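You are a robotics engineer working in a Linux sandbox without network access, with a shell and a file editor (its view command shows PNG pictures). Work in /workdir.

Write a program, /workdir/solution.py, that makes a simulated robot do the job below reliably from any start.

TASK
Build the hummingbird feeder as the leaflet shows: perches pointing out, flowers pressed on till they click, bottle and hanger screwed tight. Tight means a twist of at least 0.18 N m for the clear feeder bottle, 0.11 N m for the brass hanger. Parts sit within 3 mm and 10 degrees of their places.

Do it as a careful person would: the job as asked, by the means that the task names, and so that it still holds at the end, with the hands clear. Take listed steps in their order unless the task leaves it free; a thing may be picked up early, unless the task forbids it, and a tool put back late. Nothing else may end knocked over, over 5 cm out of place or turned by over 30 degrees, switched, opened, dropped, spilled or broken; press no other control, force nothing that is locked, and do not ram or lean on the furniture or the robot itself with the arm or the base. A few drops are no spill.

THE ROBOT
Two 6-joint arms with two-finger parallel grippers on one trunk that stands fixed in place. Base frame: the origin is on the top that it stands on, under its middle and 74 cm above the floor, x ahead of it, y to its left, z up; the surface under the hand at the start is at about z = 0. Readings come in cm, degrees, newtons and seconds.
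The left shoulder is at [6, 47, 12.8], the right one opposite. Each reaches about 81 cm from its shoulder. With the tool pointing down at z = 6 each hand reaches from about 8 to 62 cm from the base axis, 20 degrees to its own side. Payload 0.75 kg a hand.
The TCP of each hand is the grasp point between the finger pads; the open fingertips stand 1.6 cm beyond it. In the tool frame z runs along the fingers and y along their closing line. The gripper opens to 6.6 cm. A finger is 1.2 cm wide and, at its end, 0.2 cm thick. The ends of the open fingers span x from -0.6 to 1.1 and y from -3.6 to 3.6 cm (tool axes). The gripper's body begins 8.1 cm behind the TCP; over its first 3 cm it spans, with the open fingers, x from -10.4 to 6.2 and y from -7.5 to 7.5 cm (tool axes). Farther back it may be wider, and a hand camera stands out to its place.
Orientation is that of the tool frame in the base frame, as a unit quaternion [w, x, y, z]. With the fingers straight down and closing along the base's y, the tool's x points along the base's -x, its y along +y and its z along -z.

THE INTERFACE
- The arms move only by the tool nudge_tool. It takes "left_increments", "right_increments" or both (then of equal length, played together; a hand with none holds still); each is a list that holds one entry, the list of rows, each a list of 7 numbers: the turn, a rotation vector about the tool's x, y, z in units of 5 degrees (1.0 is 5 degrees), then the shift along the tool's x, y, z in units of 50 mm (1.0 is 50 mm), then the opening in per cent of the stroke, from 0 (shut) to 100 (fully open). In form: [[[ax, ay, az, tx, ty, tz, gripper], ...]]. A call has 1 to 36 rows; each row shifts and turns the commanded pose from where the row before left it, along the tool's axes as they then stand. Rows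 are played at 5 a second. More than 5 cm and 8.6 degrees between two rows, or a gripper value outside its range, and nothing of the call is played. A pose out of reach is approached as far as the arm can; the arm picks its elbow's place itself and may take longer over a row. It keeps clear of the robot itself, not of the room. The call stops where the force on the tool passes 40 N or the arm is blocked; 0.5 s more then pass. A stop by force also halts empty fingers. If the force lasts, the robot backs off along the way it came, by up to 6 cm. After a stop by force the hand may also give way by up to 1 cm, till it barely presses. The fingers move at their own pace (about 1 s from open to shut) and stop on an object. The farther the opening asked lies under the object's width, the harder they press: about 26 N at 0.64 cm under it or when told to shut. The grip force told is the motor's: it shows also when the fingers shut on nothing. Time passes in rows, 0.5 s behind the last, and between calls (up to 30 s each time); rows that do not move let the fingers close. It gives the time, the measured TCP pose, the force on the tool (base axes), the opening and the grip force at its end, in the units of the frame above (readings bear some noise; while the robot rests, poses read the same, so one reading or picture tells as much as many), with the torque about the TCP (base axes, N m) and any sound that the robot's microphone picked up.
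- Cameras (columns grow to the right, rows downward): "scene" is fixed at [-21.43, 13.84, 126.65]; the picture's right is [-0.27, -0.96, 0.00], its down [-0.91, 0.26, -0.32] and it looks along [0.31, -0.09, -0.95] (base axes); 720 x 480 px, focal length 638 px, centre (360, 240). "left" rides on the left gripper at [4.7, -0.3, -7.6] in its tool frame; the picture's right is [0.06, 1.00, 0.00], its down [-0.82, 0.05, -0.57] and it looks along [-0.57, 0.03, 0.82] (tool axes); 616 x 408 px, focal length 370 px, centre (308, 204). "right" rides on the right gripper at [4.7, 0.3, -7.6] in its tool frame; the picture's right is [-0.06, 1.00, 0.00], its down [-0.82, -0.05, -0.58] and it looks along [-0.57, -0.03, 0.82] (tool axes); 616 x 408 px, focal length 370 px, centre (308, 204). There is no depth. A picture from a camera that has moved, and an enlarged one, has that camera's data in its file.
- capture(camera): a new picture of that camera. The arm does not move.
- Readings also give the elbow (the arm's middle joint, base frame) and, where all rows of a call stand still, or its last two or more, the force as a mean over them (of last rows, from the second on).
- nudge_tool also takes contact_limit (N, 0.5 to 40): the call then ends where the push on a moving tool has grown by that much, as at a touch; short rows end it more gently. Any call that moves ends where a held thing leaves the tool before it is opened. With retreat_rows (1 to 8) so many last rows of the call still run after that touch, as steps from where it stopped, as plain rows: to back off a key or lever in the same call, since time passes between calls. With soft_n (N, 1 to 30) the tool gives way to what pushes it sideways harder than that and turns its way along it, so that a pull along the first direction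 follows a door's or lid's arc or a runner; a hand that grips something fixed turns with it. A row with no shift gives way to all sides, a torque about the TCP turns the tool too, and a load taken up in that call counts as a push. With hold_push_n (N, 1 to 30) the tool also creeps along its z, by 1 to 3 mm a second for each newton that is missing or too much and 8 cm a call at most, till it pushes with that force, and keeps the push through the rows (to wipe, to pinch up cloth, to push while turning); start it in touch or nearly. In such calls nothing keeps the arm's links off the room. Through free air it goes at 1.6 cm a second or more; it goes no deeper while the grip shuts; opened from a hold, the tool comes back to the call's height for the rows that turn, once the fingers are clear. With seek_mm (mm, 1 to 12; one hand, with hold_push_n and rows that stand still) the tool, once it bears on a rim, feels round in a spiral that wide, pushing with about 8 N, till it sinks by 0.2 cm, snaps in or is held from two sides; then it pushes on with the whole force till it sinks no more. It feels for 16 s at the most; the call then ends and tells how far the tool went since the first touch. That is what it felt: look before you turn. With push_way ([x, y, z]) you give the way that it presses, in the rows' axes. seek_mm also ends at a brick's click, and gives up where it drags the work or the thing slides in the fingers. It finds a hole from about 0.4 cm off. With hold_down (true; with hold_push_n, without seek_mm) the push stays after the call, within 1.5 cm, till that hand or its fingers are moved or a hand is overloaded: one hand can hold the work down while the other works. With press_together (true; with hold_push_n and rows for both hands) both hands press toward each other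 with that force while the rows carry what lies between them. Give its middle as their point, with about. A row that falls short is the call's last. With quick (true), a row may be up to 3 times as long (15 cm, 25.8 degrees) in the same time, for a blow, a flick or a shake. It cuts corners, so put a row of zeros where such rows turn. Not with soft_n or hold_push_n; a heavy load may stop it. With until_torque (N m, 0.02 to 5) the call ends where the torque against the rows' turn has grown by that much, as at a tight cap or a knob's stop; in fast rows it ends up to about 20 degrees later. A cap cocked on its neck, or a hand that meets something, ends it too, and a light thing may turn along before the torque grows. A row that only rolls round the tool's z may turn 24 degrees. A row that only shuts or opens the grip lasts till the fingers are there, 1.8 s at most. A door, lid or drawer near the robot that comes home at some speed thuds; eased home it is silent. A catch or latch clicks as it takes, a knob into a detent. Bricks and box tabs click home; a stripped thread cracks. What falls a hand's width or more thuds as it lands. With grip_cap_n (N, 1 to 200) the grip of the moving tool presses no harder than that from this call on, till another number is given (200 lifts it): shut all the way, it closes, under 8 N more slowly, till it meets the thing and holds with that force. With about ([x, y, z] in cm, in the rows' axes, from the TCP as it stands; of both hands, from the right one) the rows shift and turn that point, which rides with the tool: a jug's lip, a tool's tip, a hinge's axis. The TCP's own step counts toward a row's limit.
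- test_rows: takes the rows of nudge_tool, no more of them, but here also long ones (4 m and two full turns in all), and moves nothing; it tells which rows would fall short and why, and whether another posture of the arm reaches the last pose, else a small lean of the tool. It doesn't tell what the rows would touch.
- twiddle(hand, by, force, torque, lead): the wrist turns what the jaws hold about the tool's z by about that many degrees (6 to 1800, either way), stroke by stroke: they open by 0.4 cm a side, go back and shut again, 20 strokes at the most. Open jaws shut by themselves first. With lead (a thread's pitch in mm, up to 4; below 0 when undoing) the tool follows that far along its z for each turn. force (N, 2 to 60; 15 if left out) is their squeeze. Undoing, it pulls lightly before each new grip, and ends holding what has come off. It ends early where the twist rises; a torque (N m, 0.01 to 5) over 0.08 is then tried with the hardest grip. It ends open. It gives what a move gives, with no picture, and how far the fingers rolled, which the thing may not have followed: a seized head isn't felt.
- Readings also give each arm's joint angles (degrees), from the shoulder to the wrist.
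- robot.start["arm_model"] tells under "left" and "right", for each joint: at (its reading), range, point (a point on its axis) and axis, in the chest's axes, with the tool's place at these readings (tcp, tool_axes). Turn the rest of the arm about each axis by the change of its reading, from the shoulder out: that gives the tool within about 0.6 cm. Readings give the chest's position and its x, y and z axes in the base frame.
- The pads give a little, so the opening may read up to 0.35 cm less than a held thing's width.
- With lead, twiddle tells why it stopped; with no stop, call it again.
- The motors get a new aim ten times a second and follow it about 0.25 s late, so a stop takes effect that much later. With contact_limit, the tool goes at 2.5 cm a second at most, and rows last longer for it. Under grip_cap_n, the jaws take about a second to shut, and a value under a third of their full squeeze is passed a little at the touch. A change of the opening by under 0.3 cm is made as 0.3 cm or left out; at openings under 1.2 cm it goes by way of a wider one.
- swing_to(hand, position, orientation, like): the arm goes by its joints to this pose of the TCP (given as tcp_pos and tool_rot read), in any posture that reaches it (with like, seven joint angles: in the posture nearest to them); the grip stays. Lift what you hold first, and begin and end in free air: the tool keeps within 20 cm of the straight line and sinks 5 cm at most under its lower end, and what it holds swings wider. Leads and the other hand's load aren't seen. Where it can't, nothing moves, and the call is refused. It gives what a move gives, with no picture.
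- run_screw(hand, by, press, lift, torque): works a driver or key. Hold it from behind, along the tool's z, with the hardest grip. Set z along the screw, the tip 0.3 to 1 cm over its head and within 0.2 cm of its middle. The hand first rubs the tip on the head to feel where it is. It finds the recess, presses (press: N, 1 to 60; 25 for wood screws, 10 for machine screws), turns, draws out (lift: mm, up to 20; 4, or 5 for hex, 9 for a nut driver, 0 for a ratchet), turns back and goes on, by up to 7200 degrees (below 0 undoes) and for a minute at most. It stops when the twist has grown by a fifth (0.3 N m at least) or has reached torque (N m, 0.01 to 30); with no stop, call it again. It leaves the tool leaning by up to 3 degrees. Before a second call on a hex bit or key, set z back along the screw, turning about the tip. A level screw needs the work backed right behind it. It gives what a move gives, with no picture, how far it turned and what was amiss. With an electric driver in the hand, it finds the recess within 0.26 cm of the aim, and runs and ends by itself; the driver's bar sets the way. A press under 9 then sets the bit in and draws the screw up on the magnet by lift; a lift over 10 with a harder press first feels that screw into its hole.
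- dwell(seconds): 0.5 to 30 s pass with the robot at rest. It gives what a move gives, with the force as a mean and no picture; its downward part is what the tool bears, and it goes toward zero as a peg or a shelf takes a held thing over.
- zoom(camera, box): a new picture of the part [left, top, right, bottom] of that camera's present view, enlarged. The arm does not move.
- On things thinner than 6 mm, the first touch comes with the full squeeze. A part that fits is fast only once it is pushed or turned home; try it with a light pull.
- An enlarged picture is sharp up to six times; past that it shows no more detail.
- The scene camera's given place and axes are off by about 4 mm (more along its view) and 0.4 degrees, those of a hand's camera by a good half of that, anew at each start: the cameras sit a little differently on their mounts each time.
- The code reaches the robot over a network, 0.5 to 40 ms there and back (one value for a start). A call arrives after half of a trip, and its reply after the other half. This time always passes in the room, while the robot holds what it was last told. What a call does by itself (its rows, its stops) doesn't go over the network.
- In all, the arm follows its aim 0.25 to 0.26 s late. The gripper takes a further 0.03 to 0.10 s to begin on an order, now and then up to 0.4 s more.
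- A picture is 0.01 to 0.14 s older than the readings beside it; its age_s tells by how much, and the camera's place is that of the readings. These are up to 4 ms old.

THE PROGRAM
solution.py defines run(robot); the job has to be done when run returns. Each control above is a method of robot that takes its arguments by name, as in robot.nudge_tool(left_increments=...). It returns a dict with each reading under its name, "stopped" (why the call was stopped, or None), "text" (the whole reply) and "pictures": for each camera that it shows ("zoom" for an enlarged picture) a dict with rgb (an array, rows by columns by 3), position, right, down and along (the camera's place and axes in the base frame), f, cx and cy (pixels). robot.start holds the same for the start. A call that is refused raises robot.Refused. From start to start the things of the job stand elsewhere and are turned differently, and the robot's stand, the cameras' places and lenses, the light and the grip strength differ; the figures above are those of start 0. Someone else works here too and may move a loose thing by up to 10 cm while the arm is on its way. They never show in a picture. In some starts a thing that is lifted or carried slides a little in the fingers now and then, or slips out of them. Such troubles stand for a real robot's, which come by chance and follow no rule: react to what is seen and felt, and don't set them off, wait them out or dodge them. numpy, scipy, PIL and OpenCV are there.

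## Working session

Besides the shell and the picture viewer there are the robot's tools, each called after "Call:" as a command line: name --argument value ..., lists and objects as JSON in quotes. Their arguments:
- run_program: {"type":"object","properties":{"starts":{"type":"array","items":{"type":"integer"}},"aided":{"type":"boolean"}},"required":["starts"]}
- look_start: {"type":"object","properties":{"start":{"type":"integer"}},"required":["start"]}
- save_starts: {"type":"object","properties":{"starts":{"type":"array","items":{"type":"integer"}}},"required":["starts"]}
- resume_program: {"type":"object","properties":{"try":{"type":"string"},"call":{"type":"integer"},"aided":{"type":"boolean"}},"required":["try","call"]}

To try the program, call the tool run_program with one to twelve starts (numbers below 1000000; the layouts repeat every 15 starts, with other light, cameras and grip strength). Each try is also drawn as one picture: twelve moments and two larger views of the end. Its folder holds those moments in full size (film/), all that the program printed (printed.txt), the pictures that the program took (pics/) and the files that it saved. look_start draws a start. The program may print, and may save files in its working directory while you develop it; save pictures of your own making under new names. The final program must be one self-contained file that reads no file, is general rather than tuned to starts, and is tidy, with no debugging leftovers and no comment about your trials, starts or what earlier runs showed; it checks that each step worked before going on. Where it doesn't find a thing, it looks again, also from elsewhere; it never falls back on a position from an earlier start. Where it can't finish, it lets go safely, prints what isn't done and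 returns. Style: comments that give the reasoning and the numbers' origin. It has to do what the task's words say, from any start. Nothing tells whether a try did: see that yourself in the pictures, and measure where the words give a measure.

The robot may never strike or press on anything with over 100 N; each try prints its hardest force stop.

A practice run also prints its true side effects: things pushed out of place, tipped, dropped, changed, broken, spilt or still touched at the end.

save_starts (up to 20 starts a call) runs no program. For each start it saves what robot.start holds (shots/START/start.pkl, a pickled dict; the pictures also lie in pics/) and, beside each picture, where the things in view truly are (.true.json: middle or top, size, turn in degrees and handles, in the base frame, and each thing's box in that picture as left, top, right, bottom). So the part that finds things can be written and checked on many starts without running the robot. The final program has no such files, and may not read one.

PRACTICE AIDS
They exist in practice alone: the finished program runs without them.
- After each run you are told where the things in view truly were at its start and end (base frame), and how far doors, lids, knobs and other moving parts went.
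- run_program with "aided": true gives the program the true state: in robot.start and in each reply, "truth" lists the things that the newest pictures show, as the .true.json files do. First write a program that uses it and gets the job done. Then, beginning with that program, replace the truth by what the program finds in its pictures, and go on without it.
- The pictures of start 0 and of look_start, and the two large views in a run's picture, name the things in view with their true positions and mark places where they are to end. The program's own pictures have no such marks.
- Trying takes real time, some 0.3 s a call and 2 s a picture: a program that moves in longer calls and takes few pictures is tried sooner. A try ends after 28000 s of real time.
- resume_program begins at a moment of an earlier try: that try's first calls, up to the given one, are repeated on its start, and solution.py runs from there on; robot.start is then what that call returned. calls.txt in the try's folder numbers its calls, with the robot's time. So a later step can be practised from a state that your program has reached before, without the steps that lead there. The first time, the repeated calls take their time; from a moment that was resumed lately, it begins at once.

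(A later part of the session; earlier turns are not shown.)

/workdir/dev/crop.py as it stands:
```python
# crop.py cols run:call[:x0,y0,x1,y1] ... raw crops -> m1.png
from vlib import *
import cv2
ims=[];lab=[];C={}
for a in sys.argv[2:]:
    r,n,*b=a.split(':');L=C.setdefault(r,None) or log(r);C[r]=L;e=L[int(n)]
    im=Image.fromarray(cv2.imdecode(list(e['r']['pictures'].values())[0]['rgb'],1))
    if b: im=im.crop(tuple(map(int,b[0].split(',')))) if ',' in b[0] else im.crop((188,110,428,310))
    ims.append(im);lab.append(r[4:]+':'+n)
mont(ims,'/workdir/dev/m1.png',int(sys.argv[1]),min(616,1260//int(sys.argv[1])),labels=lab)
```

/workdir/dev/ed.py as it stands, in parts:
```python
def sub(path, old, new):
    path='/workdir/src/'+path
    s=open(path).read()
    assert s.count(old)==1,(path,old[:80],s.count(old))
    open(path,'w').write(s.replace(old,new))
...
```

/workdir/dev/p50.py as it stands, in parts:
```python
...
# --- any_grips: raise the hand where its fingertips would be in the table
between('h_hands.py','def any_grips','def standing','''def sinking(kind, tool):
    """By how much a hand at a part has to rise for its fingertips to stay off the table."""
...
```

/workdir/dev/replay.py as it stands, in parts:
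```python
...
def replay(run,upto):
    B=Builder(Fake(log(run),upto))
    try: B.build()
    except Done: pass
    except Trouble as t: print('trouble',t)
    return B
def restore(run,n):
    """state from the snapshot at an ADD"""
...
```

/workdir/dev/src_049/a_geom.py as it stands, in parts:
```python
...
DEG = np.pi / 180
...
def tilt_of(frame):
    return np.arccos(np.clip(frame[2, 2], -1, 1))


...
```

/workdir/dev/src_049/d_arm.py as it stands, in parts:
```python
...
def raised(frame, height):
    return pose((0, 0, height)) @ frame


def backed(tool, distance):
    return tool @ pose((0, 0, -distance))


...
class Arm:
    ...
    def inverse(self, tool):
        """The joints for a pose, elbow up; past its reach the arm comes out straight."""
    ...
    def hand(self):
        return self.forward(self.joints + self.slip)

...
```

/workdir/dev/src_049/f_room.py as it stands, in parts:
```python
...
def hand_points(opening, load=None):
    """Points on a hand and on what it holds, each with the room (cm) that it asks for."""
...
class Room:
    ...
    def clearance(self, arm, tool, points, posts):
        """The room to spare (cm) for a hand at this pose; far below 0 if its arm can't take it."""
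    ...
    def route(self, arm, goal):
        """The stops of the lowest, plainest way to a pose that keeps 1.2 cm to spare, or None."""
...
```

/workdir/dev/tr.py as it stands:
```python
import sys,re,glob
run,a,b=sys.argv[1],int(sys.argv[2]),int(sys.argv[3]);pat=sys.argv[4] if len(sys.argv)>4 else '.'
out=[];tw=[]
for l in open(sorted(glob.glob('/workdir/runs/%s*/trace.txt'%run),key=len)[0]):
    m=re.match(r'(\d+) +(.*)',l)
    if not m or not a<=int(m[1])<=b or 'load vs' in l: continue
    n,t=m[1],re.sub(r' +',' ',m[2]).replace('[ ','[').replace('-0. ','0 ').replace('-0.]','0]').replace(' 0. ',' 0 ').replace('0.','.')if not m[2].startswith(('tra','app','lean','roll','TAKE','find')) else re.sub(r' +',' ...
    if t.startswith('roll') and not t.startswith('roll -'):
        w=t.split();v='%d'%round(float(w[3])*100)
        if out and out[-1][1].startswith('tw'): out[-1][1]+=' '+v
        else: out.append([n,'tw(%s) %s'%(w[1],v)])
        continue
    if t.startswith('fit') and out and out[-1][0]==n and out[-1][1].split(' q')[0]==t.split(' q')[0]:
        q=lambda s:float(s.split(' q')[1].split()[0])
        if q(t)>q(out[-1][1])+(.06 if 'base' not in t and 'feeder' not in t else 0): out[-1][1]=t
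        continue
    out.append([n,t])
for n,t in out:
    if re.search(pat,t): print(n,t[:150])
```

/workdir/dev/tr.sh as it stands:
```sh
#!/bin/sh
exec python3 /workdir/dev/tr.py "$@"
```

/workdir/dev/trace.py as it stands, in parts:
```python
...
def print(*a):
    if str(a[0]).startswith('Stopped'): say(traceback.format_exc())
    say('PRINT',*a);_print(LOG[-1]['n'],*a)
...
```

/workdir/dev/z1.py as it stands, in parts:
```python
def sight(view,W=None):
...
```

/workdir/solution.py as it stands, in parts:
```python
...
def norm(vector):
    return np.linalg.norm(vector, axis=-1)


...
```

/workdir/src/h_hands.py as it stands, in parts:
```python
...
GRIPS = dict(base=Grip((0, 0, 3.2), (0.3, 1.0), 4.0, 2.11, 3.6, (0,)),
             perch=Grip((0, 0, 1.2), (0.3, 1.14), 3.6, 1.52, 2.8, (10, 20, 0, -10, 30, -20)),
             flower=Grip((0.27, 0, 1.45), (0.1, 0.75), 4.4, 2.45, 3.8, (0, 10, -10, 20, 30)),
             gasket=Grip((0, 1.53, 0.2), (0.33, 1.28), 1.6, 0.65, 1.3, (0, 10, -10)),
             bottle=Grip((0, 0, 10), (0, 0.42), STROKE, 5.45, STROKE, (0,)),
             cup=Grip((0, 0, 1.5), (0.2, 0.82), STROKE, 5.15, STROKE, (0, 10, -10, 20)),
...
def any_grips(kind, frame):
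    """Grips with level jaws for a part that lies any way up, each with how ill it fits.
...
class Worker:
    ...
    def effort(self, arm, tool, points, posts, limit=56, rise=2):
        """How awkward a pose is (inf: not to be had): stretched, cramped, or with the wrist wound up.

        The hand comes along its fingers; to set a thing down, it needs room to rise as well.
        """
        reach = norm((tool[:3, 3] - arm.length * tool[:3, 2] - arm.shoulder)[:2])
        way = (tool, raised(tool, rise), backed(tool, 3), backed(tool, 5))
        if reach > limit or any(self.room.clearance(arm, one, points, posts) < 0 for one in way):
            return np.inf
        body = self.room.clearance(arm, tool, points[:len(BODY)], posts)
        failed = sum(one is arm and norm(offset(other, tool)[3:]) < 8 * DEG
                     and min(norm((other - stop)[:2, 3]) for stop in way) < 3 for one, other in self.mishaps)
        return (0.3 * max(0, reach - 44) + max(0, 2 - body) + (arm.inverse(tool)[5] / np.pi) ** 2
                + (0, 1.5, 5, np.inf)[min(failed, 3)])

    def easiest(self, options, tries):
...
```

```bash
cd /workdir && for d in runs/04[2-6]_start*; do grep -H "Trouble" $d/printed.txt 2>/dev/null; done | sed 's/.*Trouble: //' | sort | uniq -c | sort -rn | head -30; ls -d runs/04[2-6]_start* | wc -l
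```

```text
     12 the flower is out of reach.
     11 no gasket is to be found.
      5 the flower is no longer where it was.
      4 the flower did not click.
      3 there is no free way for the right arm.
      3 the perch is not seen on its seat.
      3 the perch is no longer where it was.
      3 the hanger has slid in the fingers.
      2 the fingers missed the flower.
      1 the right arm was stopped: stopped in row 8 (right hand): the held thing left the tool; the commanded pose is now the measured one.
      1 the right arm was stopped: stopped in row 5 (right hand): the force on the tool passed its limit at 48 N (the readings are from after the stop); the commanded pose is now the measured one.
      1 the right arm was stopped: stopped in row 5 (right hand): the force on the tool passed its limit at 43 N (the readings are from after the stop); the commanded pose is now the measured one.
      1 the right arm was stopped: stopped in row 5 (right hand): the force on the tool passed its limit at 41 N (the readings are from after the stop); the commanded pose is now the measured one.
      1 the right arm was stopped: stopped in row 4 (right hand): the held thing left the tool; the commanded pose is now the measured one.
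      1 the hanger is no longer where it was.
      1 the gasket will not lie flat.
      1 the flower will not go on.
      1 the cup sticks on its way down.
      1 the bottle has slid in the fingers.
      1 runs/045_start137/printed.txt:1452 Stopped: Trouble('the gasket could not be built in')
      1 runs/043_start134/printed.txt:412 Stopped: Trouble("the hand can't get clear")
      1 runs/042_start125/printed.txt:321 Stopped: Trouble('the flower could not be built in')
40
```

```bash
cd /workdir/dev && cat > t50.py <<'EOF'
from replay import *
import sys,time
B=restore(sys.argv[1],int(sys.argv[2]));R=B.room
th=[t for t in R.loose if tilt_of(t.frame)>.2][0];kind=th.kind;print(th.frame.round(2))
posts=R.posts(th);t0=time.time()
for op in (GRIPS[kind].opening,GRIPS[kind].opening-.6):
  points=hand_points(op);out=[]
  for (m,g),A in product(any_grips(kind,th.frame),B.arms):
    tool=th.frame@g;e=B.effort(A,tool,points,posts,rise=0);c=min(R.clearance(A,t,points,posts) for t in (tool,backed(tool,3),backed(tool,5)))
    out.append((m+e,c,m,A,tool))
  print(op,time.time()-t0,sum(o[0]<np.inf for o in out))
  for o in sorted(out,key=lambda o:(o[0],-o[1]))[:6]:
    A=o[3];A.opening=op;print(np.round(o[:3],2),A.side,o[4][:3,3].round(1),o[4][:3,2].round(2),R.route(A,backed(o[4],5)) is not None)
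EOF
python3 t50.py 050_start10 330; python3 t50.py 050_start2 634; python3 crop.py 3 050_start10:326 050_start10:328 050_start10:330 050_start2:629 050_start2:631 050_start2:634
```

```text
[[ 0.52 -0.62 -0.59 12.69]
 [-0.81 -0.15 -0.57 14.16]
 [ 0.26  0.77 -0.58  2.05]
 [ 0.    0.    0.    1.  ]]
4.4 6.129344940185547 0
[  inf -0.49 29.36] left [11.9 13.2  2.1] [-0. -0. -1.] True
[  inf -0.52 27.54] left [11.8 13.5  1.8] [-0. -0. -1.] True
[  inf -0.52 29.82] left [11.8 13.4  2. ] [ 0.09 -0.24 -0.97] True
[  inf -0.54 28.67] left [11.9 13.3  1.8] [-0.09  0.24 -0.97] True
[  inf -0.54 28.67] right [11.9 13.3  1.8] [-0.09  0.24 -0.97] True
[  inf -0.55 25.5 ] left [11.1 13.6  1.9] [ 0.75 -0.29 -0.59] True
3.8000000000000003 13.294848680496216 0
[  inf -0.53 24.14] left [11.8 13.4  1.8] [-0. -0. -1.] True
[  inf -0.55 25.03] left [11.8 13.6  1.8] [ 0.01 -0.26 -0.97] True
[  inf -0.61 25.63] left [11.8 13.4  1.8] [-0. -0. -1.] True
[  inf -0.61 28.15] left [11.7 13.6  1.8] [ 0.07 -0.25 -0.97] True
[  inf -0.61 26.38] left [11.8 13.6  1.8] [ 0.04 -0.26 -0.97] True
[  inf -0.63 24.56] left [11.8 13.6  1.8] [-0.01 -0.26 -0.97] True
[[ 0.17 -0.87  0.46  4.  ]
 [-0.06  0.46  0.89 -4.73]
 [-0.98 -0.18  0.02  1.11]
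 [ 0.    0.    0.    1.  ]]
4.0 6.855154275894165 0
[  inf -0.37 31.82] right [ 4.8 -4.3  2.1] [-0.36  0.34 -0.87] False
[  inf -0.49 32.02] right [ 4.9 -4.4  2.1] [-0.45  0.42 -0.79] False
[  inf -0.58 32.2 ] right [ 5.  -4.5  1.9] [-0.52  0.5  -0.69] False
[  inf -0.58 30.31] right [ 4.8 -4.4  2.1] [-0.32  0.38 -0.87] True
[  inf -0.72 30.58] right [ 4.9 -4.5  2.1] [-0.4   0.47 -0.79] True
[  inf -0.79 28.79] right [ 4.7 -4.4  2.1] [-0.28  0.41 -0.87] True
3.4 13.995660781860352 0
[  inf -0.44 31.82] right [ 4.8 -4.3  2.1] [-0.36  0.34 -0.87] False
[  inf -0.57 32.02] right [ 4.9 -4.4  2.1] [-0.45  0.42 -0.79] False
[  inf -0.63 30.31] right [ 4.8 -4.4  2.1] [-0.32  0.38 -0.87] True
[  inf -0.65 32.2 ] right [ 5.  -4.5  1.9] [-0.52  0.5  -0.69] False
[  inf -0.77 30.58] right [ 4.9 -4.5  2.1] [-0.4   0.47 -0.79] True
[  inf -0.81 28.79] right [ 4.7 -4.4  2.1] [-0.28  0.41 -0.87] True
```

View /workdir/dev/m1.png

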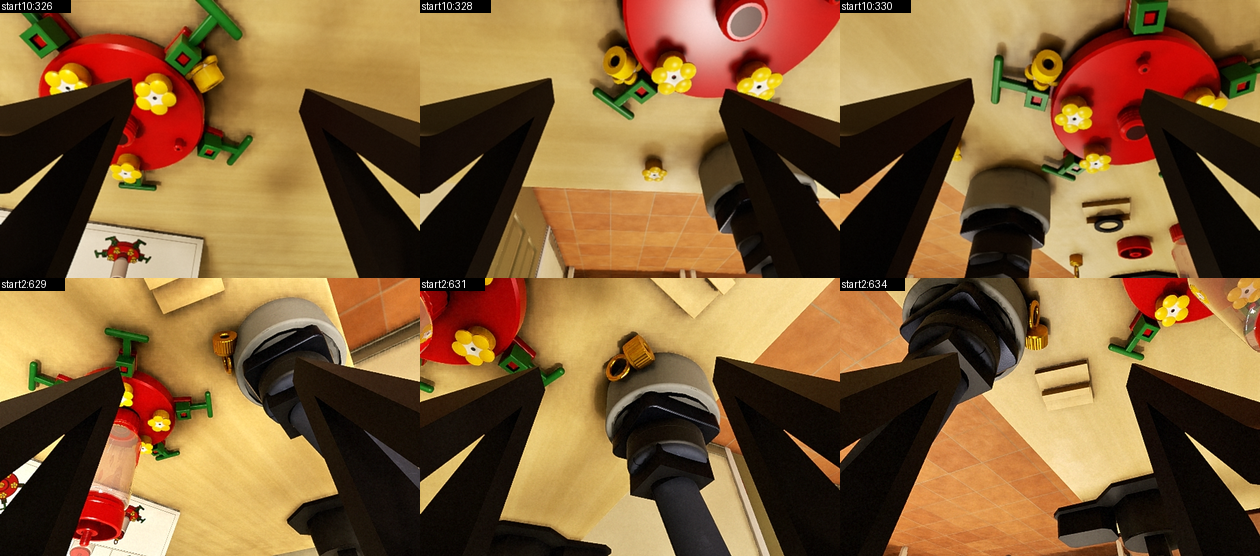

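```bash
cd /workdir/dev && cat > t51.py <<'EOF'
from replay import *
import sys,time
B=replay(sys.argv[1],int(sys.argv[2]));R=B.room
A,goal=B.mishaps[-1];print(A.side,A.hand[:3,3].round(1),goal[:3,3].round(1),(A.inverse(goal)/DEG).round(),(A.joints/DEG).round(),(A.slip/DEG).round(1),A.range/DEG)
points=hand_points(max(A.opening,A.width),A.load);posts=R.posts()
print([R.clearance(A,t,points,posts) for t in (A.hand,goal,raised(goal,-1),raised(goal,-2),raised(goal,-3.9))])
EOF
python3 t51.py 050_start10 76; cd ..; grep -l "no free way" runs/04[2-9]_start*/printed.txt | while read f; do echo $f $(grep "no free way" $f | head -3| cut -d' ' -f1); done
```

```text
Trouble: there is no free way for the left arm.
left [27.  20.8  5.3] [15.1 14.8  6.9] [ 74.  -2. 125.   1.  47. 174.] [ 54.  11. 113.  -6.  65. -24.] [-0.5 -0.2 -0.9  1.8  1.7  0.8] [[-175. -104.    2. -175. -105. -175.]
 [ 175.   70.  178.  175.  126.  175.]]
[np.float64(3.695751041056479), -10.0, -10.0, -10.0, -10.0]
runs/042_start126/printed.txt 513 518 523
runs/049_start4/printed.txt 561 566 571
```

```bash
cd /workdir/dev && cat > p51.py <<'EOF'
from ed import *
sub('h_hands.py','''        The hand comes along its fingers; to set a thing down, it needs room to rise as well.
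        """
        reach = norm((tool[:3, 3] - arm.length * tool[:3, 2] - arm.shoulder)[:2])
        way = (tool, raised(tool, rise), backed(tool, 3), backed(tool, 5))
        if reach > limit or any(self.room.clearance(arm, one, points, posts) < 0 for one in way):
''','''        The hand comes along its fingers; to set a thing down, it needs room to rise as well.
        Of the wrist's roll of 175 degrees, 7 are kept for corrections by sight.
        """
        reach, roll = norm((tool[:3, 3] - arm.length * tool[:3, 2] - arm.shoulder)[:2]), abs(arm.inverse(tool)[5])
        way = (tool, raised(tool, rise), backed(tool, 3), backed(tool, 5))
        if reach > limit or roll > 168 * DEG or any(self.room.clearance(arm, one, points, posts) < 0 for one in way):
''')
sub('h_hands.py','''        return (0.3 * max(0, reach - 44) + max(0, 2 - body) + (arm.inverse(tool)[5] / np.pi) ** 2
                + (0, 1.5, 5, np.inf)[min(failed, 3)])
''','''        return 0.3 * max(0, reach - 44) + max(0, 2 - body) + (roll / np.pi) ** 2 + (0, 1.5, 5, np.inf)[min(failed, 3)]
''')
EOF
python3 p51.py && cd .. && dev/mk.sh final && awk 'length>120' solution.py | head -3; dev/mk.sh
```

```text
(no output)
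```

Call:
run_program --starts '[154,155,156,157,158,159,160,161,162,163,164,165]'

```text
start 154: the program ran to its end; ended at 1123 s after 763 calls; force stops 0; side effects: none; picture: runs/051_start154/film.png
truly, at the start (base frame, cm): feeder base middle [16.5, 5.2, 2.0], turned -75.0 degrees; green perch middle [16.7, 22.3, 0.8], turned -106.0 degrees; green perch middle [18.7, 29.7, 0.8], turned -82.0 degrees; green perch middle [12.1, 34.3, 0.8], turned -100.0 degrees; green perch middle [35.3, 20.6, 0.8], turned -104.0 degrees; green perch middle [30.1, 28.9, 0.8], turned -74.0 degrees; black gasket middle [2.8, -11.0, 2.0], turned -58.0 degrees; red ant guard cup middle [21.8, -25.3, 1.0], turned -100.0 degrees; yellow flower middle [-1.3, 11.0, 0.8], turned -66.0 degrees; yellow flower middle [0.6, 19.6, 0.8], turned -93.0 degrees; yellow flower middle [1.1, 25.9, 0.8], turned -105.0 degrees; yellow flower middle [7.4, 19.8, 0.8], turned -89.0 degrees; yellow flower middle [6.2, 25.3, 0.8], turned -94.0 degrees; clear feeder bottle middle [23.7, -13.6, 7.1], turned -102.0 degrees; brass hanger middle [6.5, -28.5, 2.1], turned -62.0 degrees; leaflet middle [47.7, -8.1, 13.3], turned -83.0 degrees
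truly, at the end (base frame, cm): feeder base middle [18.8, 0.5, 2.0], turned 168.0 degrees; green perch middle [12.3, -5.8, 1.6], turned -138.0 degrees; green perch middle [22.3, -7.9, 1.6], turned -66.0 degrees; green perch middle [20.4, 8.5, 1.6], turned 78.0 degrees; green perch middle [11.2, 4.3, 1.6], turned 150.0 degrees; green perch middle [27.3, 1.0, 1.6], turned 6.0 degrees; red ant guard cup middle [18.7, 0.0, 14.8], turned -138.0 degrees; yellow flower middle [14.7, 2.3, 3.0], turned -120.0 degrees; yellow flower middle [15.3, -3.1, 3.0], turned -120.0 degrees; yellow flower middle [19.6, 4.5, 3.0], turned 96.0 degrees; yellow flower middle [20.6, -4.2, 3.0], turned -48.0 degrees; yellow flower middle [23.3, 0.5, 3.0], turned 24.0 degrees; clear feeder bottle middle [18.7, 0.0, 9.7], turned -148.0 degrees; brass hanger middle [18.7, 0.0, 17.9], turned 100.0 degrees
763 The feeder is built.

start 155: the program ran to its end; ended at 1036 s after 683 calls; force stops 0; side effects: none; picture: runs/051_start155/film.png
truly, at the start (base frame, cm): feeder base middle [17.0, 5.4, 2.0], turned -76.0 degrees; green perch middle [18.9, 21.4, 0.8], turned -119.0 degrees; green perch middle [15.4, 31.2, 0.8], turned -93.0 degrees; green perch middle [21.0, 39.5, 0.8], turned -68.0 degrees; green perch middle [34.8, 21.6, 0.8], turned -116.0 degrees; green perch middle [27.7, 22.7, 0.8], turned -76.0 degrees; black gasket middle [3.1, -17.2, 2.0], turned -60.0 degrees; red ant guard cup middle [20.6, -30.3, 1.0], turned -63.0 degrees; yellow flower middle [2.4, 20.6, 0.8], turned -116.0 degrees; yellow flower middle [2.9, 27.2, 0.8], turned -93.0 degrees; yellow flower middle [4.8, 35.4, 0.8], turned -96.0 degrees; yellow flower middle [-1.0, 12.7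, 0.8], turned -75.0 degrees; yellow flower middle [10.4, 22.2, 0.8], turned -87.0 degrees; clear feeder bottle middle [19.4, -11.3, 7.1], turned -66.0 degrees; brass hanger middle [18.2, -18.8, 2.1], turned -75.0 degrees; leaflet middle [43.1, -7.1, 13.3], turned -91.0 degrees
truly, at the end (base frame, cm): feeder base middle [17.8, 0.1, 2.0], turned -25.0 degrees; green perch middle [9.4, 1.7, 1.6], turned 172.0 degrees; green perch middle [25.6, 4.8, 1.6], turned 29.0 degrees; green perch middle [24.3, -5.3, 1.6], turned -43.0 degrees; green perch middle [14.3, -7.2, 1.6], turned -115.0 degrees; green perch middle [16.4, 9.1, 1.6], turned 101.0 degrees; red ant guard cup middle [18.0, 0.6, 14.8], turned -115.0 degrees; yellow flower middle [17.1, 5.1, 3.0], turned 119.0 degrees; yellow flower middle [21.4, -2.6, 3.0], turned -26.0 degrees; yellow flower middle [16.0, -3.6, 3.0], turned -28.0 degrees; yellow flower middle [22.0, 2.8, 3.0], turned -169.0 degrees; yellow flower middle [13.4, 1.2, 3.0], turned -167.0 degrees; clear feeder bottle middle [18.0, 0.6, 9.7], turned -153.0 degrees; brass hanger middle [18.0, 0.6, 17.9], turned 29.0 degrees
683 The feeder is built.

start 156: the program ran to its end; ended at 1073 s after 693 calls; force stops 0; side effects: none; picture: runs/051_start156/film.png
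truly, at the start (base frame, cm): feeder base middle [16.7, 2.2, 2.0], turned -79.0 degrees; green perch middle [17.8, 19.6, 0.8], turned -118.0 degrees; green perch middle [12.6, 32.3, 0.8], turned -84.0 degrees; green perch middle [19.0, 42.2, 0.8], turned -71.0 degrees; green perch middle [27.7, 22.2, 0.8], turned -77.0 degrees; green perch middle [23.2, 33.8, 0.8], turned -92.0 degrees; black gasket middle [3.8, -15.9, 2.0], turned -64.0 degrees; red ant guard cup middle [10.1, -25.4, 1.0], turned -55.0 degrees; yellow flower middle [-1.2, 7.5, 0.8], turned -73.0 degrees; yellow flower middle [4.4, 20.1, 0.8], turned -71.0 degrees; yellow flower middle [-0.6, 32.3, 0.8], turned -71.0 degrees; yellow flower middle [0.5, 12.4, 0.8], turned -115.0 degrees; yellow flower middle [18.1, 25.6, 0.8], turned -95.0 degrees; clear feeder bottle middle [19.4, -15.4, 7.1], turned -104.0 degrees; brass hanger middle [-1.0, -28.5, 2.1], turned -93.0 degrees; leaflet middle [44.6, 5.6, 13.3], turned -92.0 degrees
truly, at the end (base frame, cm): feeder base middle [18.9, -0.1, 2.0], turned 133.0 degrees; green perch middle [26.1, -4.5, 1.6], turned -29.0 degrees; green perch middle [24.8, 5.5, 1.6], turned 43.0 degrees; green perch middle [14.8, 7.4, 1.6], turned 115.0 degrees; green perch middle [16.9, -8.9, 1.6], turned -101.0 degrees; green perch middle [10.0, -1.6, 1.6], turned -173.0 degrees; red ant guard cup middle [18.5, -0.5, 14.8], turned -66.0 degrees; yellow flower middle [17.7, -5.0, 3.0], turned -154.0 degrees; yellow flower middle [16.6, 3.7, 3.0], turned 134.0 degrees; yellow flower middle [22.6, -2.6, 3.0], turned 61.0 degrees; yellow flower middle [14.0, -1.0, 3.0], turned 134.0 degrees; yellow flower middle [21.9, 2.7, 3.0], turned 61.0 degrees; clear feeder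 bottle middle [18.5, -0.4, 9.7], turned -120.0 degrees; brass hanger middle [18.5, -0.4, 17.9], turned -111.0 degrees
693 The feeder is built.

start 157: the program ran to its end; ended at 936 s after 627 calls; force stops 0; side effects: none; picture: runs/051_start157/film.png
truly, at the start (base frame, cm): feeder base middle [14.1, -0.4, 2.0], turned -87.0 degrees; green perch middle [15.9, 19.8, 0.8], turned -106.0 degrees; green perch middle [19.9, 29.9, 0.8], turned -54.0 degrees; green perch middle [26.7, 38.8, 0.8], turned -71.0 degrees; green perch middle [23.3, 21.2, 0.8], turned -68.0 degrees; green perch middle [32.7, 22.7, 0.8], turned -128.0 degrees; black gasket middle [2.0, -16.6, 2.0], turned -103.0 degrees; red ant guard cup middle [16.6, -28.0, 1.0], turned -95.0 degrees; yellow flower middle [5.7, 12.5, 0.8], turned -56.0 degrees; yellow flower middle [12.2, 13.8, 0.8], turned -65.0 degrees; yellow flower middle [-0.6, 29.7, 0.8], turned -78.0 degrees; yellow flower middle [-1.7, 17.2, 0.8], turned -120.0 degrees; yellow flower middle [5.2, 18.2, 0.8], turned -114.0 degrees; clear feeder bottle middle [14.4, -18.7, 7.1], turned -76.0 degrees; leaflet middle [40.0, -6.6, 13.3], turned -91.0 degrees
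truly, at the end (base frame, cm): feeder base middle [17.8, -3.1, 2.0], turned -99.0 degrees; green perch middle [17.0, 5.4, 1.6], turned 99.0 degrees; green perch middle [9.8, -1.8, 1.6], turned 171.0 degrees; green perch middle [26.1, 0.7, 1.6], turned 27.0 degrees; green perch middle [14.5, -10.9, 1.6], turned -117.0 degrees; black gasket middle [18.4, -3.1, 2.4], turned -81.0 degrees; red ant guard cup middle [18.4, -3.2, 14.8], turned -68.0 degrees; yellow flower middle [16.3, -7.3, 3.0], turned -27.0 degrees; yellow flower middle [17.6, 1.4, 3.0], turned 117.0 degrees; yellow flower middle [21.6, -6.4, 3.0], turned -99.0 degrees; yellow flower middle [22.5, -1.1, 3.0], turned 45.0 degrees; yellow flower middle [13.8, -2.5, 3.0], turned -170.0 degrees; clear feeder bottle middle [18.4, -3.2, 9.7], turned -89.0 degrees; brass hanger middle [18.4, -3.2, 17.9], turned -170.0 degrees
627 The feeder is built.

start 158: the program ran to its end; ended at 1018 s after 669 calls; force stops 0; side effects: none; picture: runs/051_start158/film.png
truly, at the start (base frame, cm): feeder base middle [15.5, -2.8, 2.0], turned 87.0 degrees; green perch middle [3.7, -12.3, 0.8], turned 93.0 degrees; green perch middle [11.2, -28.6, 0.8], turned 95.0 degrees; green perch middle [17.5, -38.0, 0.8], turned 105.0 degrees; green perch middle [6.8, -19.7, 0.8], turned 120.0 degrees; green perch middle [4.4, -32.5, 0.8], turned 98.0 degrees; black gasket middle [25.7, 15.6, 2.0], turned 100.0 degrees; red ant guard cup middle [20.9, 31.7, 1.0], turned 105.0 degrees; yellow flower middle [27.8, -15.4, 0.8], turned 81.0 degrees; yellow flower middle [31.4, -25.7, 0.8], turned 87.0 degrees; yellow flower middle [32.2, -20.2, 0.8], turned 95.0 degrees; yellow flower middle [17.7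, -15.7, 0.8], turned 106.0 degrees; yellow flower middle [19.4, -24.4, 0.8], turned 105.0 degrees; clear feeder bottle middle [14.8, 18.3, 7.1], turned 86.0 degrees; brass hanger middle [27.4, 29.6, 2.1], turned 97.0 degrees; gasket rest middle [25.7, 15.6, 0.9], turned 100.0 degrees
truly, at the end (base frame, cm): feeder base middle [16.7, 2.7, 2.0], turned -140.0 degrees; green perch middle [25.5, 0.2, 1.6], turned -14.0 degrees; green perch middle [11.5, 9.0, 1.6], turned 130.0 degrees; green perch middle [9.0, -0.9, 1.6], turned -158.0 degrees; green perch middle [21.7, 9.7, 1.6], turned 58.0 degrees; green perch middle [17.6, -6.3, 1.6], turned -86.0 degrees; red ant guard cup middle [17.1, 2.4, 14.8], turned 84.0 degrees; yellow flower middle [21.5, 1.2, 3.0], turned 4.0 degrees; yellow flower middle [12.8, 0.6, 3.0], turned -68.0 degrees; yellow flower middle [17.4, -2.3, 3.0], turned 5.0 degrees; yellow flower middle [19.5, 6.2, 3.0], turned 148.0 degrees; clear feeder bottle middle [17.1, 2.3, 9.7], turned 59.0 degrees; brass hanger middle [17.1, 2.3, 17.9], turned 116.0 degrees; gasket rest middle [25.7, 15.6, 0.9], turned 100.0 degrees
359 Trouble: the left arm was stopped: stopped in row 6 (left hand): the held thing left the tool; the commanded pose is now the measured one.
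669 The feeder is built.

start 159: the program ran to its end; ended at 982 s after 646 calls; force stops 0; side effects: none; picture: runs/051_start159/film.png
truly, at the start (base frame, cm): feeder base middle [16.7, 4.3, 2.0], turned -99.0 degrees; green perch middle [20.6, 18.1, 0.8], turned -123.0 degrees; green perch middle [12.9, 31.8, 0.8], turned -99.0 degrees; green perch middle [20.7, 30.7, 0.8], turned -84.0 degrees; green perch middle [27.9, 19.8, 0.8], turned -78.0 degrees; green perch middle [28.2, 32.5, 0.8], turned -98.0 degrees; black gasket middle [6.8, -16.3, 2.0], turned -58.0 degrees; red ant guard cup middle [26.9, -19.6, 1.0], turned -86.0 degrees; yellow flower middle [0.1, 14.0, 0.8], turned -116.0 degrees; yellow flower middle [4.7, 19.5, 0.8], turned -111.0 degrees; yellow flower middle [-2.6, 30.5, 0.8], turned -98.0 degrees; yellow flower middle [12.4, 19.9, 0.8], turned -107.0 degrees; yellow flower middle [3.1, 24.7, 0.8], turned -101.0 degrees; clear feeder bottle middle [21.3, -11.4, 7.1], turned -96.0 degrees; brass hanger middle [-2.4, -18.6, 2.1], turned -103.0 degrees; leaflet middle [43.2, 14.6, 13.3], turned -94.0 degrees
truly, at the end (base frame, cm): feeder base middle [17.5, 1.0, 2.0], turned 117.0 degrees; green perch middle [8.4, 2.1, 1.6], turned 171.0 degrees; green perch middle [23.2, -5.3, 1.6], turned -45.0 degrees; green perch middle [13.1, -6.9, 1.6], turned -117.0 degrees; green perch middle [24.7, 4.7, 1.6], turned 27.0 degrees; green perch middle [15.6, 9.3, 1.6], turned 99.0 degrees; black gasket middle [17.1, 0.7, 2.4], turned -114.0 degrees; red ant guard cup middle [17.0, 0.8, 14.8], turned 157.0 degrees; yellow flower middle [16.3, 5.3, 3.0], turned 45.0 degrees; yellow flower middle [21.1, 2.9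, 3.0], turned 46.0 degrees; yellow flower middle [12.5, 1.5, 3.0], turned 45.0 degrees; yellow flower middle [20.3, -2.4, 3.0], turned -99.0 degrees; yellow flower middle [14.9, -3.3, 3.0], turned -98.0 degrees; clear feeder bottle middle [17.0, 0.8, 9.7], turned 137.0 degrees; brass hanger middle [17.0, 0.8, 17.9], turned 46.0 degrees; leaflet middle [43.2, 14.6, 13.3], turned -94.0 degrees
219 Trouble: the flower is no longer where it was.
646 The feeder is built.

start 160: the program ran to its end; ended at 926 s after 617 calls; force stops 0; side effects: none; picture: runs/051_start160/film.png
truly, at the start (base frame, cm): feeder base middle [16.1, 7.1, 2.0], turned -98.0 degrees; green perch middle [18.3, 21.9, 0.8], turned -94.0 degrees; green perch middle [20.8, 28.5, 0.8], turned -74.0 degrees; green perch middle [22.5, 39.8, 0.8], turned -66.0 degrees; green perch middle [27.1, 20.7, 0.8], turned -79.0 degrees; green perch middle [38.5, 25.0, 0.8], turned -67.0 degrees; black gasket middle [9.1, -9.8, 2.0], turned -104.0 degrees; red ant guard cup middle [9.8, -21.6, 1.0], turned -87.0 degrees; yellow flower middle [-0.3, 9.9, 0.8], turned -69.0 degrees; yellow flower middle [3.6, 26.3, 0.8], turned -120.0 degrees; yellow flower middle [9.9, 34.5, 0.8], turned -115.0 degrees; yellow flower middle [4.0, 20.9, 0.8], turned -93.0 degrees; yellow flower middle [8.9, 24.6, 0.8], turned -83.0 degrees; clear feeder bottle middle [17.8, -19.3, 7.1], turned -103.0 degrees; brass hanger middle [-1.1, -23.5, 2.1], turned -99.0 degrees; leaflet middle [45.1, -7.8, 13.3], turned -103.0 degrees
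truly, at the end (base frame, cm): feeder base middle [24.2, -2.4, 2.0], turned 93.0 degrees; green perch middle [26.9, -10.5, 1.6], turned -69.0 degrees; green perch middle [17.0, -7.9, 1.6], turned -141.0 degrees; green perch middle [32.4, -1.9, 1.6], turned 3.0 degrees; green perch middle [16.5, 2.3, 1.6], turned 147.0 degrees; green perch middle [26.0, 5.9, 1.6], turned 75.0 degrees; red ant guard cup middle [23.7, -2.4, 14.8], turned 161.0 degrees; yellow flower middle [25.4, -6.7, 3.0], turned 92.0 degrees; yellow flower middle [28.3, -2.2, 3.0], turned 22.0 degrees; yellow flower middle [19.9, 0.1, 3.0], turned 165.0 degrees; yellow flower middle [20.1, -5.3, 3.0], turned -122.0 degrees; yellow flower middle [24.9, 2.1, 3.0], turned 94.0 degrees; clear feeder bottle middle [23.7, -2.4, 9.7], turned 137.0 degrees; brass hanger middle [23.7, -2.4, 17.9], turned 86.0 degrees
617 The feeder is built.

start 161: the program ran to its end; ended at 994 s after 664 calls; force stops 0; side effects: none; picture: runs/051_start161/film.png
truly, at the start (base frame, cm): feeder base middle [18.6, 0.6, 2.0], turned -75.0 degrees; green perch middle [15.9, 17.5, 0.8], turned -88.0 degrees; green perch middle [20.4, 23.9, 0.8], turned -87.0 degrees; green perch middle [17.4, 32.2, 0.8], turned -106.0 degrees; green perch middle [24.9, 15.2, 0.8], turned -103.0 degrees; green perch middle [29.8, 31.4, 0.8], turned -114.0 degrees; black gasket middle [6.6, -19.6, 2.0], turned -102.0 degrees; red ant guard cup middle [17.5, -17.7, 1.0], turned -122.0 degrees; yellow flower middle [-0.9, 12.4, 0.8], turned -70.0 degrees; yellow flower middle [2.2, 18.9, 0.8], turned -97.0 degrees; yellow flower middle [3.8, 31.9, 0.8], turned -119.0 degrees; yellow flower middle [8.4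, 16.9, 0.8], turned -72.0 degrees; yellow flower middle [6.9, 23.3, 0.8], turned -111.0 degrees; clear feeder bottle middle [26.6, -14.8, 7.1], turned -114.0 degrees; brass hanger middle [-2.5, -29.4, 2.1], turned -107.0 degrees; leaflet middle [46.7, -2.4, 13.3], turned -75.0 degrees
truly, at the end (base frame, cm): feeder base middle [18.3, -2.9, 2.0], turned -91.0 degrees; green perch middle [25.9, 2.1, 1.6], turned 35.0 degrees; green perch middle [16.3, 5.3, 1.6], turned 107.0 degrees; green perch middle [16.1, -11.1, 1.6], turned -109.0 degrees; green perch middle [10.2, -2.9, 1.6], turned 179.0 degrees; red ant guard cup middle [18.8, -3.0, 14.8], turned 154.0 degrees; yellow flower middle [17.4, -7.3, 3.0], turned -18.0 degrees; yellow flower middle [17.5, 1.5, 3.0], turned 126.0 degrees; yellow flower middle [22.5, -5.6, 3.0], turned 52.0 degrees; yellow flower middle [22.6, -0.2, 3.0], turned 53.0 degrees; yellow flower middle [14.2, -2.9, 3.0], turned -162.0 degrees; clear feeder bottle middle [18.8, -2.9, 9.7], turned -117.0 degrees; brass hanger middle [18.8, -2.9, 17.9], turned -163.0 degrees
664 The feeder is built.

start 162: the program ran to its end; ended at 1011 s after 643 calls; force stops 0; side effects: none; picture: runs/051_start162/film.png
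truly, at the start (base frame, cm): feeder base middle [17.4, -0.3, 2.0], turned -87.0 degrees; green perch middle [18.2, 17.2, 0.8], turned -94.0 degrees; green perch middle [10.0, 28.6, 0.8], turned -113.0 degrees; green perch middle [29.0, 34.1, 0.8], turned -85.0 degrees; green perch middle [34.5, 14.7, 0.8], turned -90.0 degrees; green perch middle [41.0, 14.4, 0.8], turned -99.0 degrees; black gasket middle [1.2, -12.4, 2.0], turned -85.0 degrees; red ant guard cup middle [16.0, -33.5, 1.0], turned -101.0 degrees; yellow flower middle [-0.1, 16.1, 0.8], turned -67.0 degrees; yellow flower middle [3.1, 8.7, 0.8], turned -127.0 degrees; yellow flower middle [-1.3, 22.9, 0.8], turned -72.0 degrees; yellow flower middle [8.5, 12.0, 0.8], turned -110.0 degrees; yellow flower middle [11.4, 22.5, 0.8], turned -102.0 degrees; clear feeder bottle middle [21.1, -13.9, 7.1], turned -99.0 degrees; brass hanger middle [14.1, -22.9, 2.1], turned -58.0 degrees; leaflet middle [46.3, -13.8, 13.3], turned -95.0 degrees
truly, at the end (base frame, cm): feeder base middle [17.6, -0.5, 2.0], turned -130.0 degrees; green perch middle [26.6, -1.5, 1.6], turned -4.0 degrees; green perch middle [21.3, 7.2, 1.6], turned 68.0 degrees; green perch middle [20.1, -9.2, 1.6], turned -76.0 degrees; green perch middle [11.4, 4.7, 1.6], turned 140.0 degrees; green perch middle [10.7, -5.4, 1.6], turned -148.0 degrees; red ant guard cup middle [18.0, -0.9, 14.8], turned 105.0 degrees; yellow flower middle [14.5, 2.1, 3.0], turned 158.0 degrees; yellow flower middle [19.1, -5.3, 3.0], turned -130.0 degrees; yellow flower middle [19.7, 3.4, 3.0], turned 86.0 degrees; yellow flower middle [14.1, -3.3, 3.0], turned -129.0 degrees; yellow flower middle [22.6, -1.2, 3.0], turned 14.0 degrees; clear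 feeder bottle middle [18.0, -0.9, 9.7], turned -140.0 degrees; brass hanger middle [18.0, -0.9, 17.9], turned 159.0 degrees; leaflet middle [46.3, -13.8, 13.3], turned -95.0 degrees
217 Trouble: the fingers missed the flower.
643 The feeder is built.

start 163: the program ran to its end; ended at 1431 s after 952 calls; force stops 0; side effects: none; picture: runs/051_start163/film.png
truly, at the start (base frame, cm): feeder base middle [14.4, 5.9, 2.0], turned -89.0 degrees; green perch middle [16.9, 20.7, 0.8], turned -99.0 degrees; green perch middle [17.4, 29.2, 0.8], turned -107.0 degrees; green perch middle [18.1, 35.8, 0.8], turned -83.0 degrees; green perch middle [27.1, 17.0, 0.8], turned -89.0 degrees; green perch middle [26.8, 34.3, 0.8], turned -72.0 degrees; black gasket middle [8.1, -8.1, 2.0], turned -81.0 degrees; red ant guard cup middle [13.9, -26.6, 1.0], turned -78.0 degrees; yellow flower middle [2.3, 10.1, 0.8], turned -122.0 degrees; yellow flower middle [-0.2, 25.5, 0.8], turned -104.0 degrees; yellow flower middle [3.4, 33.6, 0.8], turned -108.0 degrees; yellow flower middle [7.3, 20.6, 0.8], turned -104.0 degrees; yellow flower middle [7.6, 26.5, 0.8], turned -82.0 degrees; clear feeder bottle middle [18.3, -7.9, 7.1], turned -91.0 degrees; brass hanger middle [-1.9, -24.4, 2.1], turned -129.0 degrees
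truly, at the end (base frame, cm): feeder base middle [20.6, -0.1, 2.0], turned -73.0 degrees; green perch middle [26.3, 7.0, 1.6], turned 53.0 degrees; green perch middle [29.3, -2.8, 1.6], turned -19.0 degrees; green perch middle [16.2, 7.2, 1.6], turned 125.0 degrees; green perch middle [12.8, -2.4, 1.6], turned -163.0 degrees; green perch middle [21.0, -8.6, 1.6], turned -91.0 degrees; red ant guard cup middle [21.1, 0.1, 14.8], turned 65.0 degrees; yellow flower middle [23.9, 3.8, 3.0], turned -2.0 degrees; yellow flower middle [21.0, -4.5, 3.0], turned -73.0 degrees; yellow flower middle [16.7, -1.3, 3.0], turned 142.0 degrees; yellow flower middle [18.5, 3.9, 3.0], turned 144.0 degrees; clear feeder bottle middle [21.1, 0.1, 9.7], turned 105.0 degrees; brass hanger middle [21.1, 0.1, 17.9], turned -171.0 degrees
369 Trouble: the right arm was stopped: stopped in row 4 (right hand): the held thing left the tool; the commanded pose is now the measured one.
396 Trouble: the bottle has slid in the fingers.
952 The feeder is built.

start 164: the program ran to its end; ended at 958 s after 641 calls; force stops 0; side effects: none; picture: runs/051_start164/film.png
truly, at the start (base frame, cm): feeder base middle [15.0, 1.5, 2.0], turned -99.0 degrees; green perch middle [16.4, 19.7, 0.8], turned -106.0 degrees; green perch middle [19.1, 28.3, 0.8], turned -78.0 degrees; green perch middle [19.7, 41.5, 0.8], turned -101.0 degrees; green perch middle [24.3, 17.8, 0.8], turned -77.0 degrees; green perch middle [30.7, 30.9, 0.8], turned -72.0 degrees; black gasket middle [5.4, -18.5, 2.0], turned -84.0 degrees; red ant guard cup middle [22.4, -29.4, 1.0], turned -75.0 degrees; yellow flower middle [-0.4, 14.3, 0.8], turned -64.0 degrees; yellow flower middle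 [-0.3, 26.4, 0.8], turned -106.0 degrees; yellow flower middle [2.9, 31.9, 0.8], turned -72.0 degrees; yellow flower middle [10.0, 13.9, 0.8], turned -86.0 degrees; yellow flower middle [10.6, 29.4, 0.8], turned -124.0 degrees; clear feeder bottle middle [16.6, -18.8, 7.1], turned -66.0 degrees; brass hanger middle [1.6, -29.4, 2.1], turned -110.0 degrees
truly, at the end (base frame, cm): feeder base middle [19.8, -3.2, 2.0], turned -109.0 degrees; green perch middle [12.1, -0.5, 1.6], turned 161.0 degrees; green perch middle [20.5, 5.3, 1.6], turned 89.0 degrees; green perch middle [25.3, -10.4, 1.6], turned -55.0 degrees; green perch middle [28.6, -0.8, 1.6], turned 17.0 degrees; green perch middle [15.1, -10.3, 1.6], turned -127.0 degrees; red ant guard cup middle [20.3, -3.4, 14.8], turned -58.0 degrees; yellow flower middle [17.6, -7.1, 3.0], turned -108.0 degrees; yellow flower middle [16.0, -1.9, 3.0], turned 180.0 degrees; yellow flower middle [23.0, -7.2, 3.0], turned -37.0 degrees; yellow flower middle [24.7, -2.0, 3.0], turned 35.0 degrees; yellow flower middle [20.4, 1.2, 3.0], turned 35.0 degrees; clear feeder bottle middle [20.3, -3.4, 9.7], turned -59.0 degrees; brass hanger middle [20.3, -3.4, 17.9], turned -178.0 degrees
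641 The feeder is built.

start 165: the program ran to its end; ended at 884 s after 590 calls; force stops 0; side effects: none; picture: runs/051_start165/film.png
truly, at the start (base frame, cm): feeder base middle [17.6, 4.3, 2.0], turned -81.0 degrees; green perch middle [18.2, 21.4, 0.8], turned -127.0 degrees; green perch middle [20.5, 30.3, 0.8], turned -82.0 degrees; green perch middle [19.7, 37.2, 0.8], turned -117.0 degrees; green perch middle [25.6, 22.0, 0.8], turned -97.0 degrees; green perch middle [27.3, 30.9, 0.8], turned -88.0 degrees; black gasket middle [4.1, -14.1, 2.0], turned -96.0 degrees; red ant guard cup middle [17.8, -24.1, 1.0], turned -79.0 degrees; yellow flower middle [4.1, 16.2, 0.8], turned -125.0 degrees; yellow flower middle [10.9, 30.8, 0.8], turned -80.0 degrees; yellow flower middle [-2.5, 32.1, 0.8], turned -96.0 degrees; yellow flower middle [3.9, 21.7, 0.8], turned -123.0 degrees; yellow flower middle [1.5, 27.5, 0.8], turned -105.0 degrees; clear feeder bottle middle [19.0, -15.3, 7.1], turned -120.0 degrees; brass hanger middle [5.0, -30.2, 2.1], turned -73.0 degrees; leaflet middle [43.6, 15.5, 13.3], turned -85.0 degrees
truly, at the end (base frame, cm): feeder base middle [19.9, -2.5, 2.0], turned -93.0 degrees; green perch middle [11.8, -2.0, 1.6], turned 177.0 degrees; green perch middle [27.7, 2.1, 1.6], turned 33.0 degrees; green perch middle [27.1, -8.0, 1.6], turned -39.0 degrees; green perch middle [18.2, 5.8, 1.6], turned 105.0 degrees; green perch middle [17.3, -10.6, 1.6], turned -111.0 degrees; red ant guard cup middle [20.4, -2.5, 14.8], turned -77.0 degrees; yellow flower middle [15.8, -2.2, 3.0], turned 123.0 degrees; yellow flower middle [24.0, -5.5, 3.0], turned -21.0 degrees; yellow flower middle [18.7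, -6.8, 3.0], turned -93.0 degrees; yellow flower middle [24.3, -0.1, 3.0], turned 51.0 degrees; yellow flower middle [19.3, 1.9, 3.0], turned 123.0 degrees; clear feeder bottle middle [20.4, -2.5, 9.7], turned -128.0 degrees; brass hanger middle [20.4, -2.5, 17.9], turned -160.0 degrees; leaflet middle [43.6, 15.5, 13.3], turned -85.0 degrees
590 The feeder is built.
```

```bash
cd /workdir && for s in 154 155 156 157 158 159 160 161 162 163 164 165; do echo -n "$s: "; grep -E "ADD" runs/051_start$s/trace.txt | awk '{print $3}' | uniq -c | awk '{printf "%s×%s ", $2,$1}'; echo; done; dev/tr.sh 051_start163 360 440 | grep -v "fit\|approach" | cut -c1-170 | head -70
```

```text
154: perch×7 flower×5 gasket×2 bottle×4 cup×1 hanger×9 
155: perch×6 flower×6 gasket×2 bottle×4 cup×1 hanger×11 
156: perch×8 flower×6 gasket×1 bottle×4 cup×1 hanger×8 
157: perch×5 flower×5 gasket×2 bottle×4 cup×1 hanger×8 
158: perch×7 flower×5 gasket×3 bottle×4 cup×1 hanger×7 
159: perch×5 flower×6 gasket×1 bottle×4 cup×1 hanger×10 
160: perch×6 flower×5 gasket×2 bottle×4 cup×1 hanger×9 
161: perch×5 flower×5 gasket×1 bottle×4 cup×1 hanger×8 
162: perch×5 flower×6 gasket×2 bottle×4 cup×1 hanger×8 
163: perch×6 flower×5 gasket×1 bottle×6 cup×1 hanger×15 
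164: perch×6 flower×5 gasket×1 bottle×4 cup×1 hanger×8 
165: perch×5 flower×5 gasket×2 bottle×4 cup×1 hanger×8 
360 grip 1.3 w 1.33 .1
362 ADD bottle cpu 59
362 TAKE bottle right [18.21 -16.12] pitch 0 lean 0
363 travel right p[18.2 -16.1 15.7] e[0.1 0.1 2.9] F[3.5 8.8 -0.2] w6.55 yaw 75
367 lean 0 p[18.2 -16.2 10.2] e[0.6 -0.6 -0.3] F[0.6 -0.7 4.1] w6.55
368 grip 0 w 5.44 23.2
369 !! stopped in row 4 (right hand): the held thing left the tool; the commanded pose is now the measured one stopped in row 4 (right hand): the held thi
369 PRINT Trouble: the right arm was stopped: stopped in row 4 (right hand): the held thing left the tool; the commanded pose is now the measured one.
369 RECOVER
371 grip 6.6 w 6.6 .1
373 travel right p[21.4 0. 22.7] e[-2.2 0.6 -2.9] F[-1.9 -14.5 -7. ] w6.60 yaw 180
374 SEARCH bottle [18.15 -16. 13.32]
375 travel right p[18.1 -16. 25.2] e[-0.1 0.1 1.9] F[3.6 10.9 3.1] w6.60 yaw 60
377 travel right p[18.1 -16.1 25.1] e[-0.4 -0.9 0.7] F[2.6 9.8 3.8] w6.60 yaw 120
379 travel right p[18. -16.1 25.2] e[-1.1 -0.6 1.6] F[3.3 8.3 3.7] w6.60 yaw -60
380 find bottle (18.0 -15.8)
381 travel right p[8.8 -15.7 20.9] e[0.1 0.9 -3.5] F[0. -1.3 0.6] w6.60 yaw 0
383 travel right p[22.6 -23.8 21.3] e[0.7 0.1 1. ] F[-2.8 -4.1 -2.9] w6.60 yaw 120
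385 travel right p[13.3 -7.6 21.2] e[-0.6 1.8 0.3] F[-0.6 -9.9 -4.1] w6.60 yaw -60
386 blobs [2.8 -17.8 4.8]
386 anyhow bottle 3 [2.75 -17.75 4.8 ] -> [18.06 -15.95 -.25] tilt 0 8s
386 truth []
386 blobs
386 ADD bottle cpu 71
386 TAKE bottle right [18.06 -15.95] pitch 0 lean 0
387 travel right p[17.8 -16. 15.5] e[-2.4 -0.8 1.3] F[-0.5 0.8 4. ] w6.60 yaw 40
391 lean 0 p[17.9 -15.9 10.2] e[0.5 0.1 -0.1] F[-0.1 0.7 3. ] w6.60
392 grip 0 w 5.5 22.8
395 travel right p[22. 0.3 16.3] e[1.1 -1.3 -3.2] F[-4.6 -13.7 -5.1] w5.50 yaw 66
396 miss .22
396 PRINT Trouble: the bottle has slid in the fingers.
396 RECOVER
399 travel right p[22. -13.2 20.3] e[-1. 0. 0.1] F[6.5 10.2 0.5] w5.50 yaw 0
402 travel right p[22.1 -17.9 13.3] e[-0.2 -0.9 1.9] F[4.8 8.6 -0.6] w5.50 yaw 45
404 lean 2 p[22. -17.9 10. ] e[-1.2 -0.2 -1.6] F[0.56 0.52 3.47] w5.50
406 grip 6.6 w 6.59 .2
409 grip 6.6 w 6.59 .0
411 travel right p[21.8 -0.1 22.7] e[0.5 0. -2. ] F[-3.5 -10.8 -5.9] w6.59 yaw -60
412 ADD bottle cpu 74
412 TAKE bottle right [21.87 -17.93] pitch 0 lean 0
413 travel right p[22. -18.1 15.5] e[0.9 -1.4 1.2] F[-0.6 -0.4 3.6] w6.59 yaw 47
417 lean 0 p[21.9 -17.9 10.2] e[0.1 0.6 0.5] F[-0.2 0.3 3.8] w6.59
418 grip 0 w 5.5 22.9
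421 travel right p[21.6 0.4 16.6] e[-1.2 0.8 -2.3] F[-3.6 -13.7 -3.5] w5.50 yaw 96
422 miss .19
427 miss .07
430 miss .06
431 lean 0 p[21.8 0.3 14. ] e[0.5 0.1 1.9] F[-0.2 1.2 5. ] w5.50
432 lean 6 p[21.8 0.3 13.5] e[0.6 -0. -2.5] F[-1.16 -4.42 3.9 ] w5.50
433 tw(20) 2 0 0 2 -1 2 0 1
```

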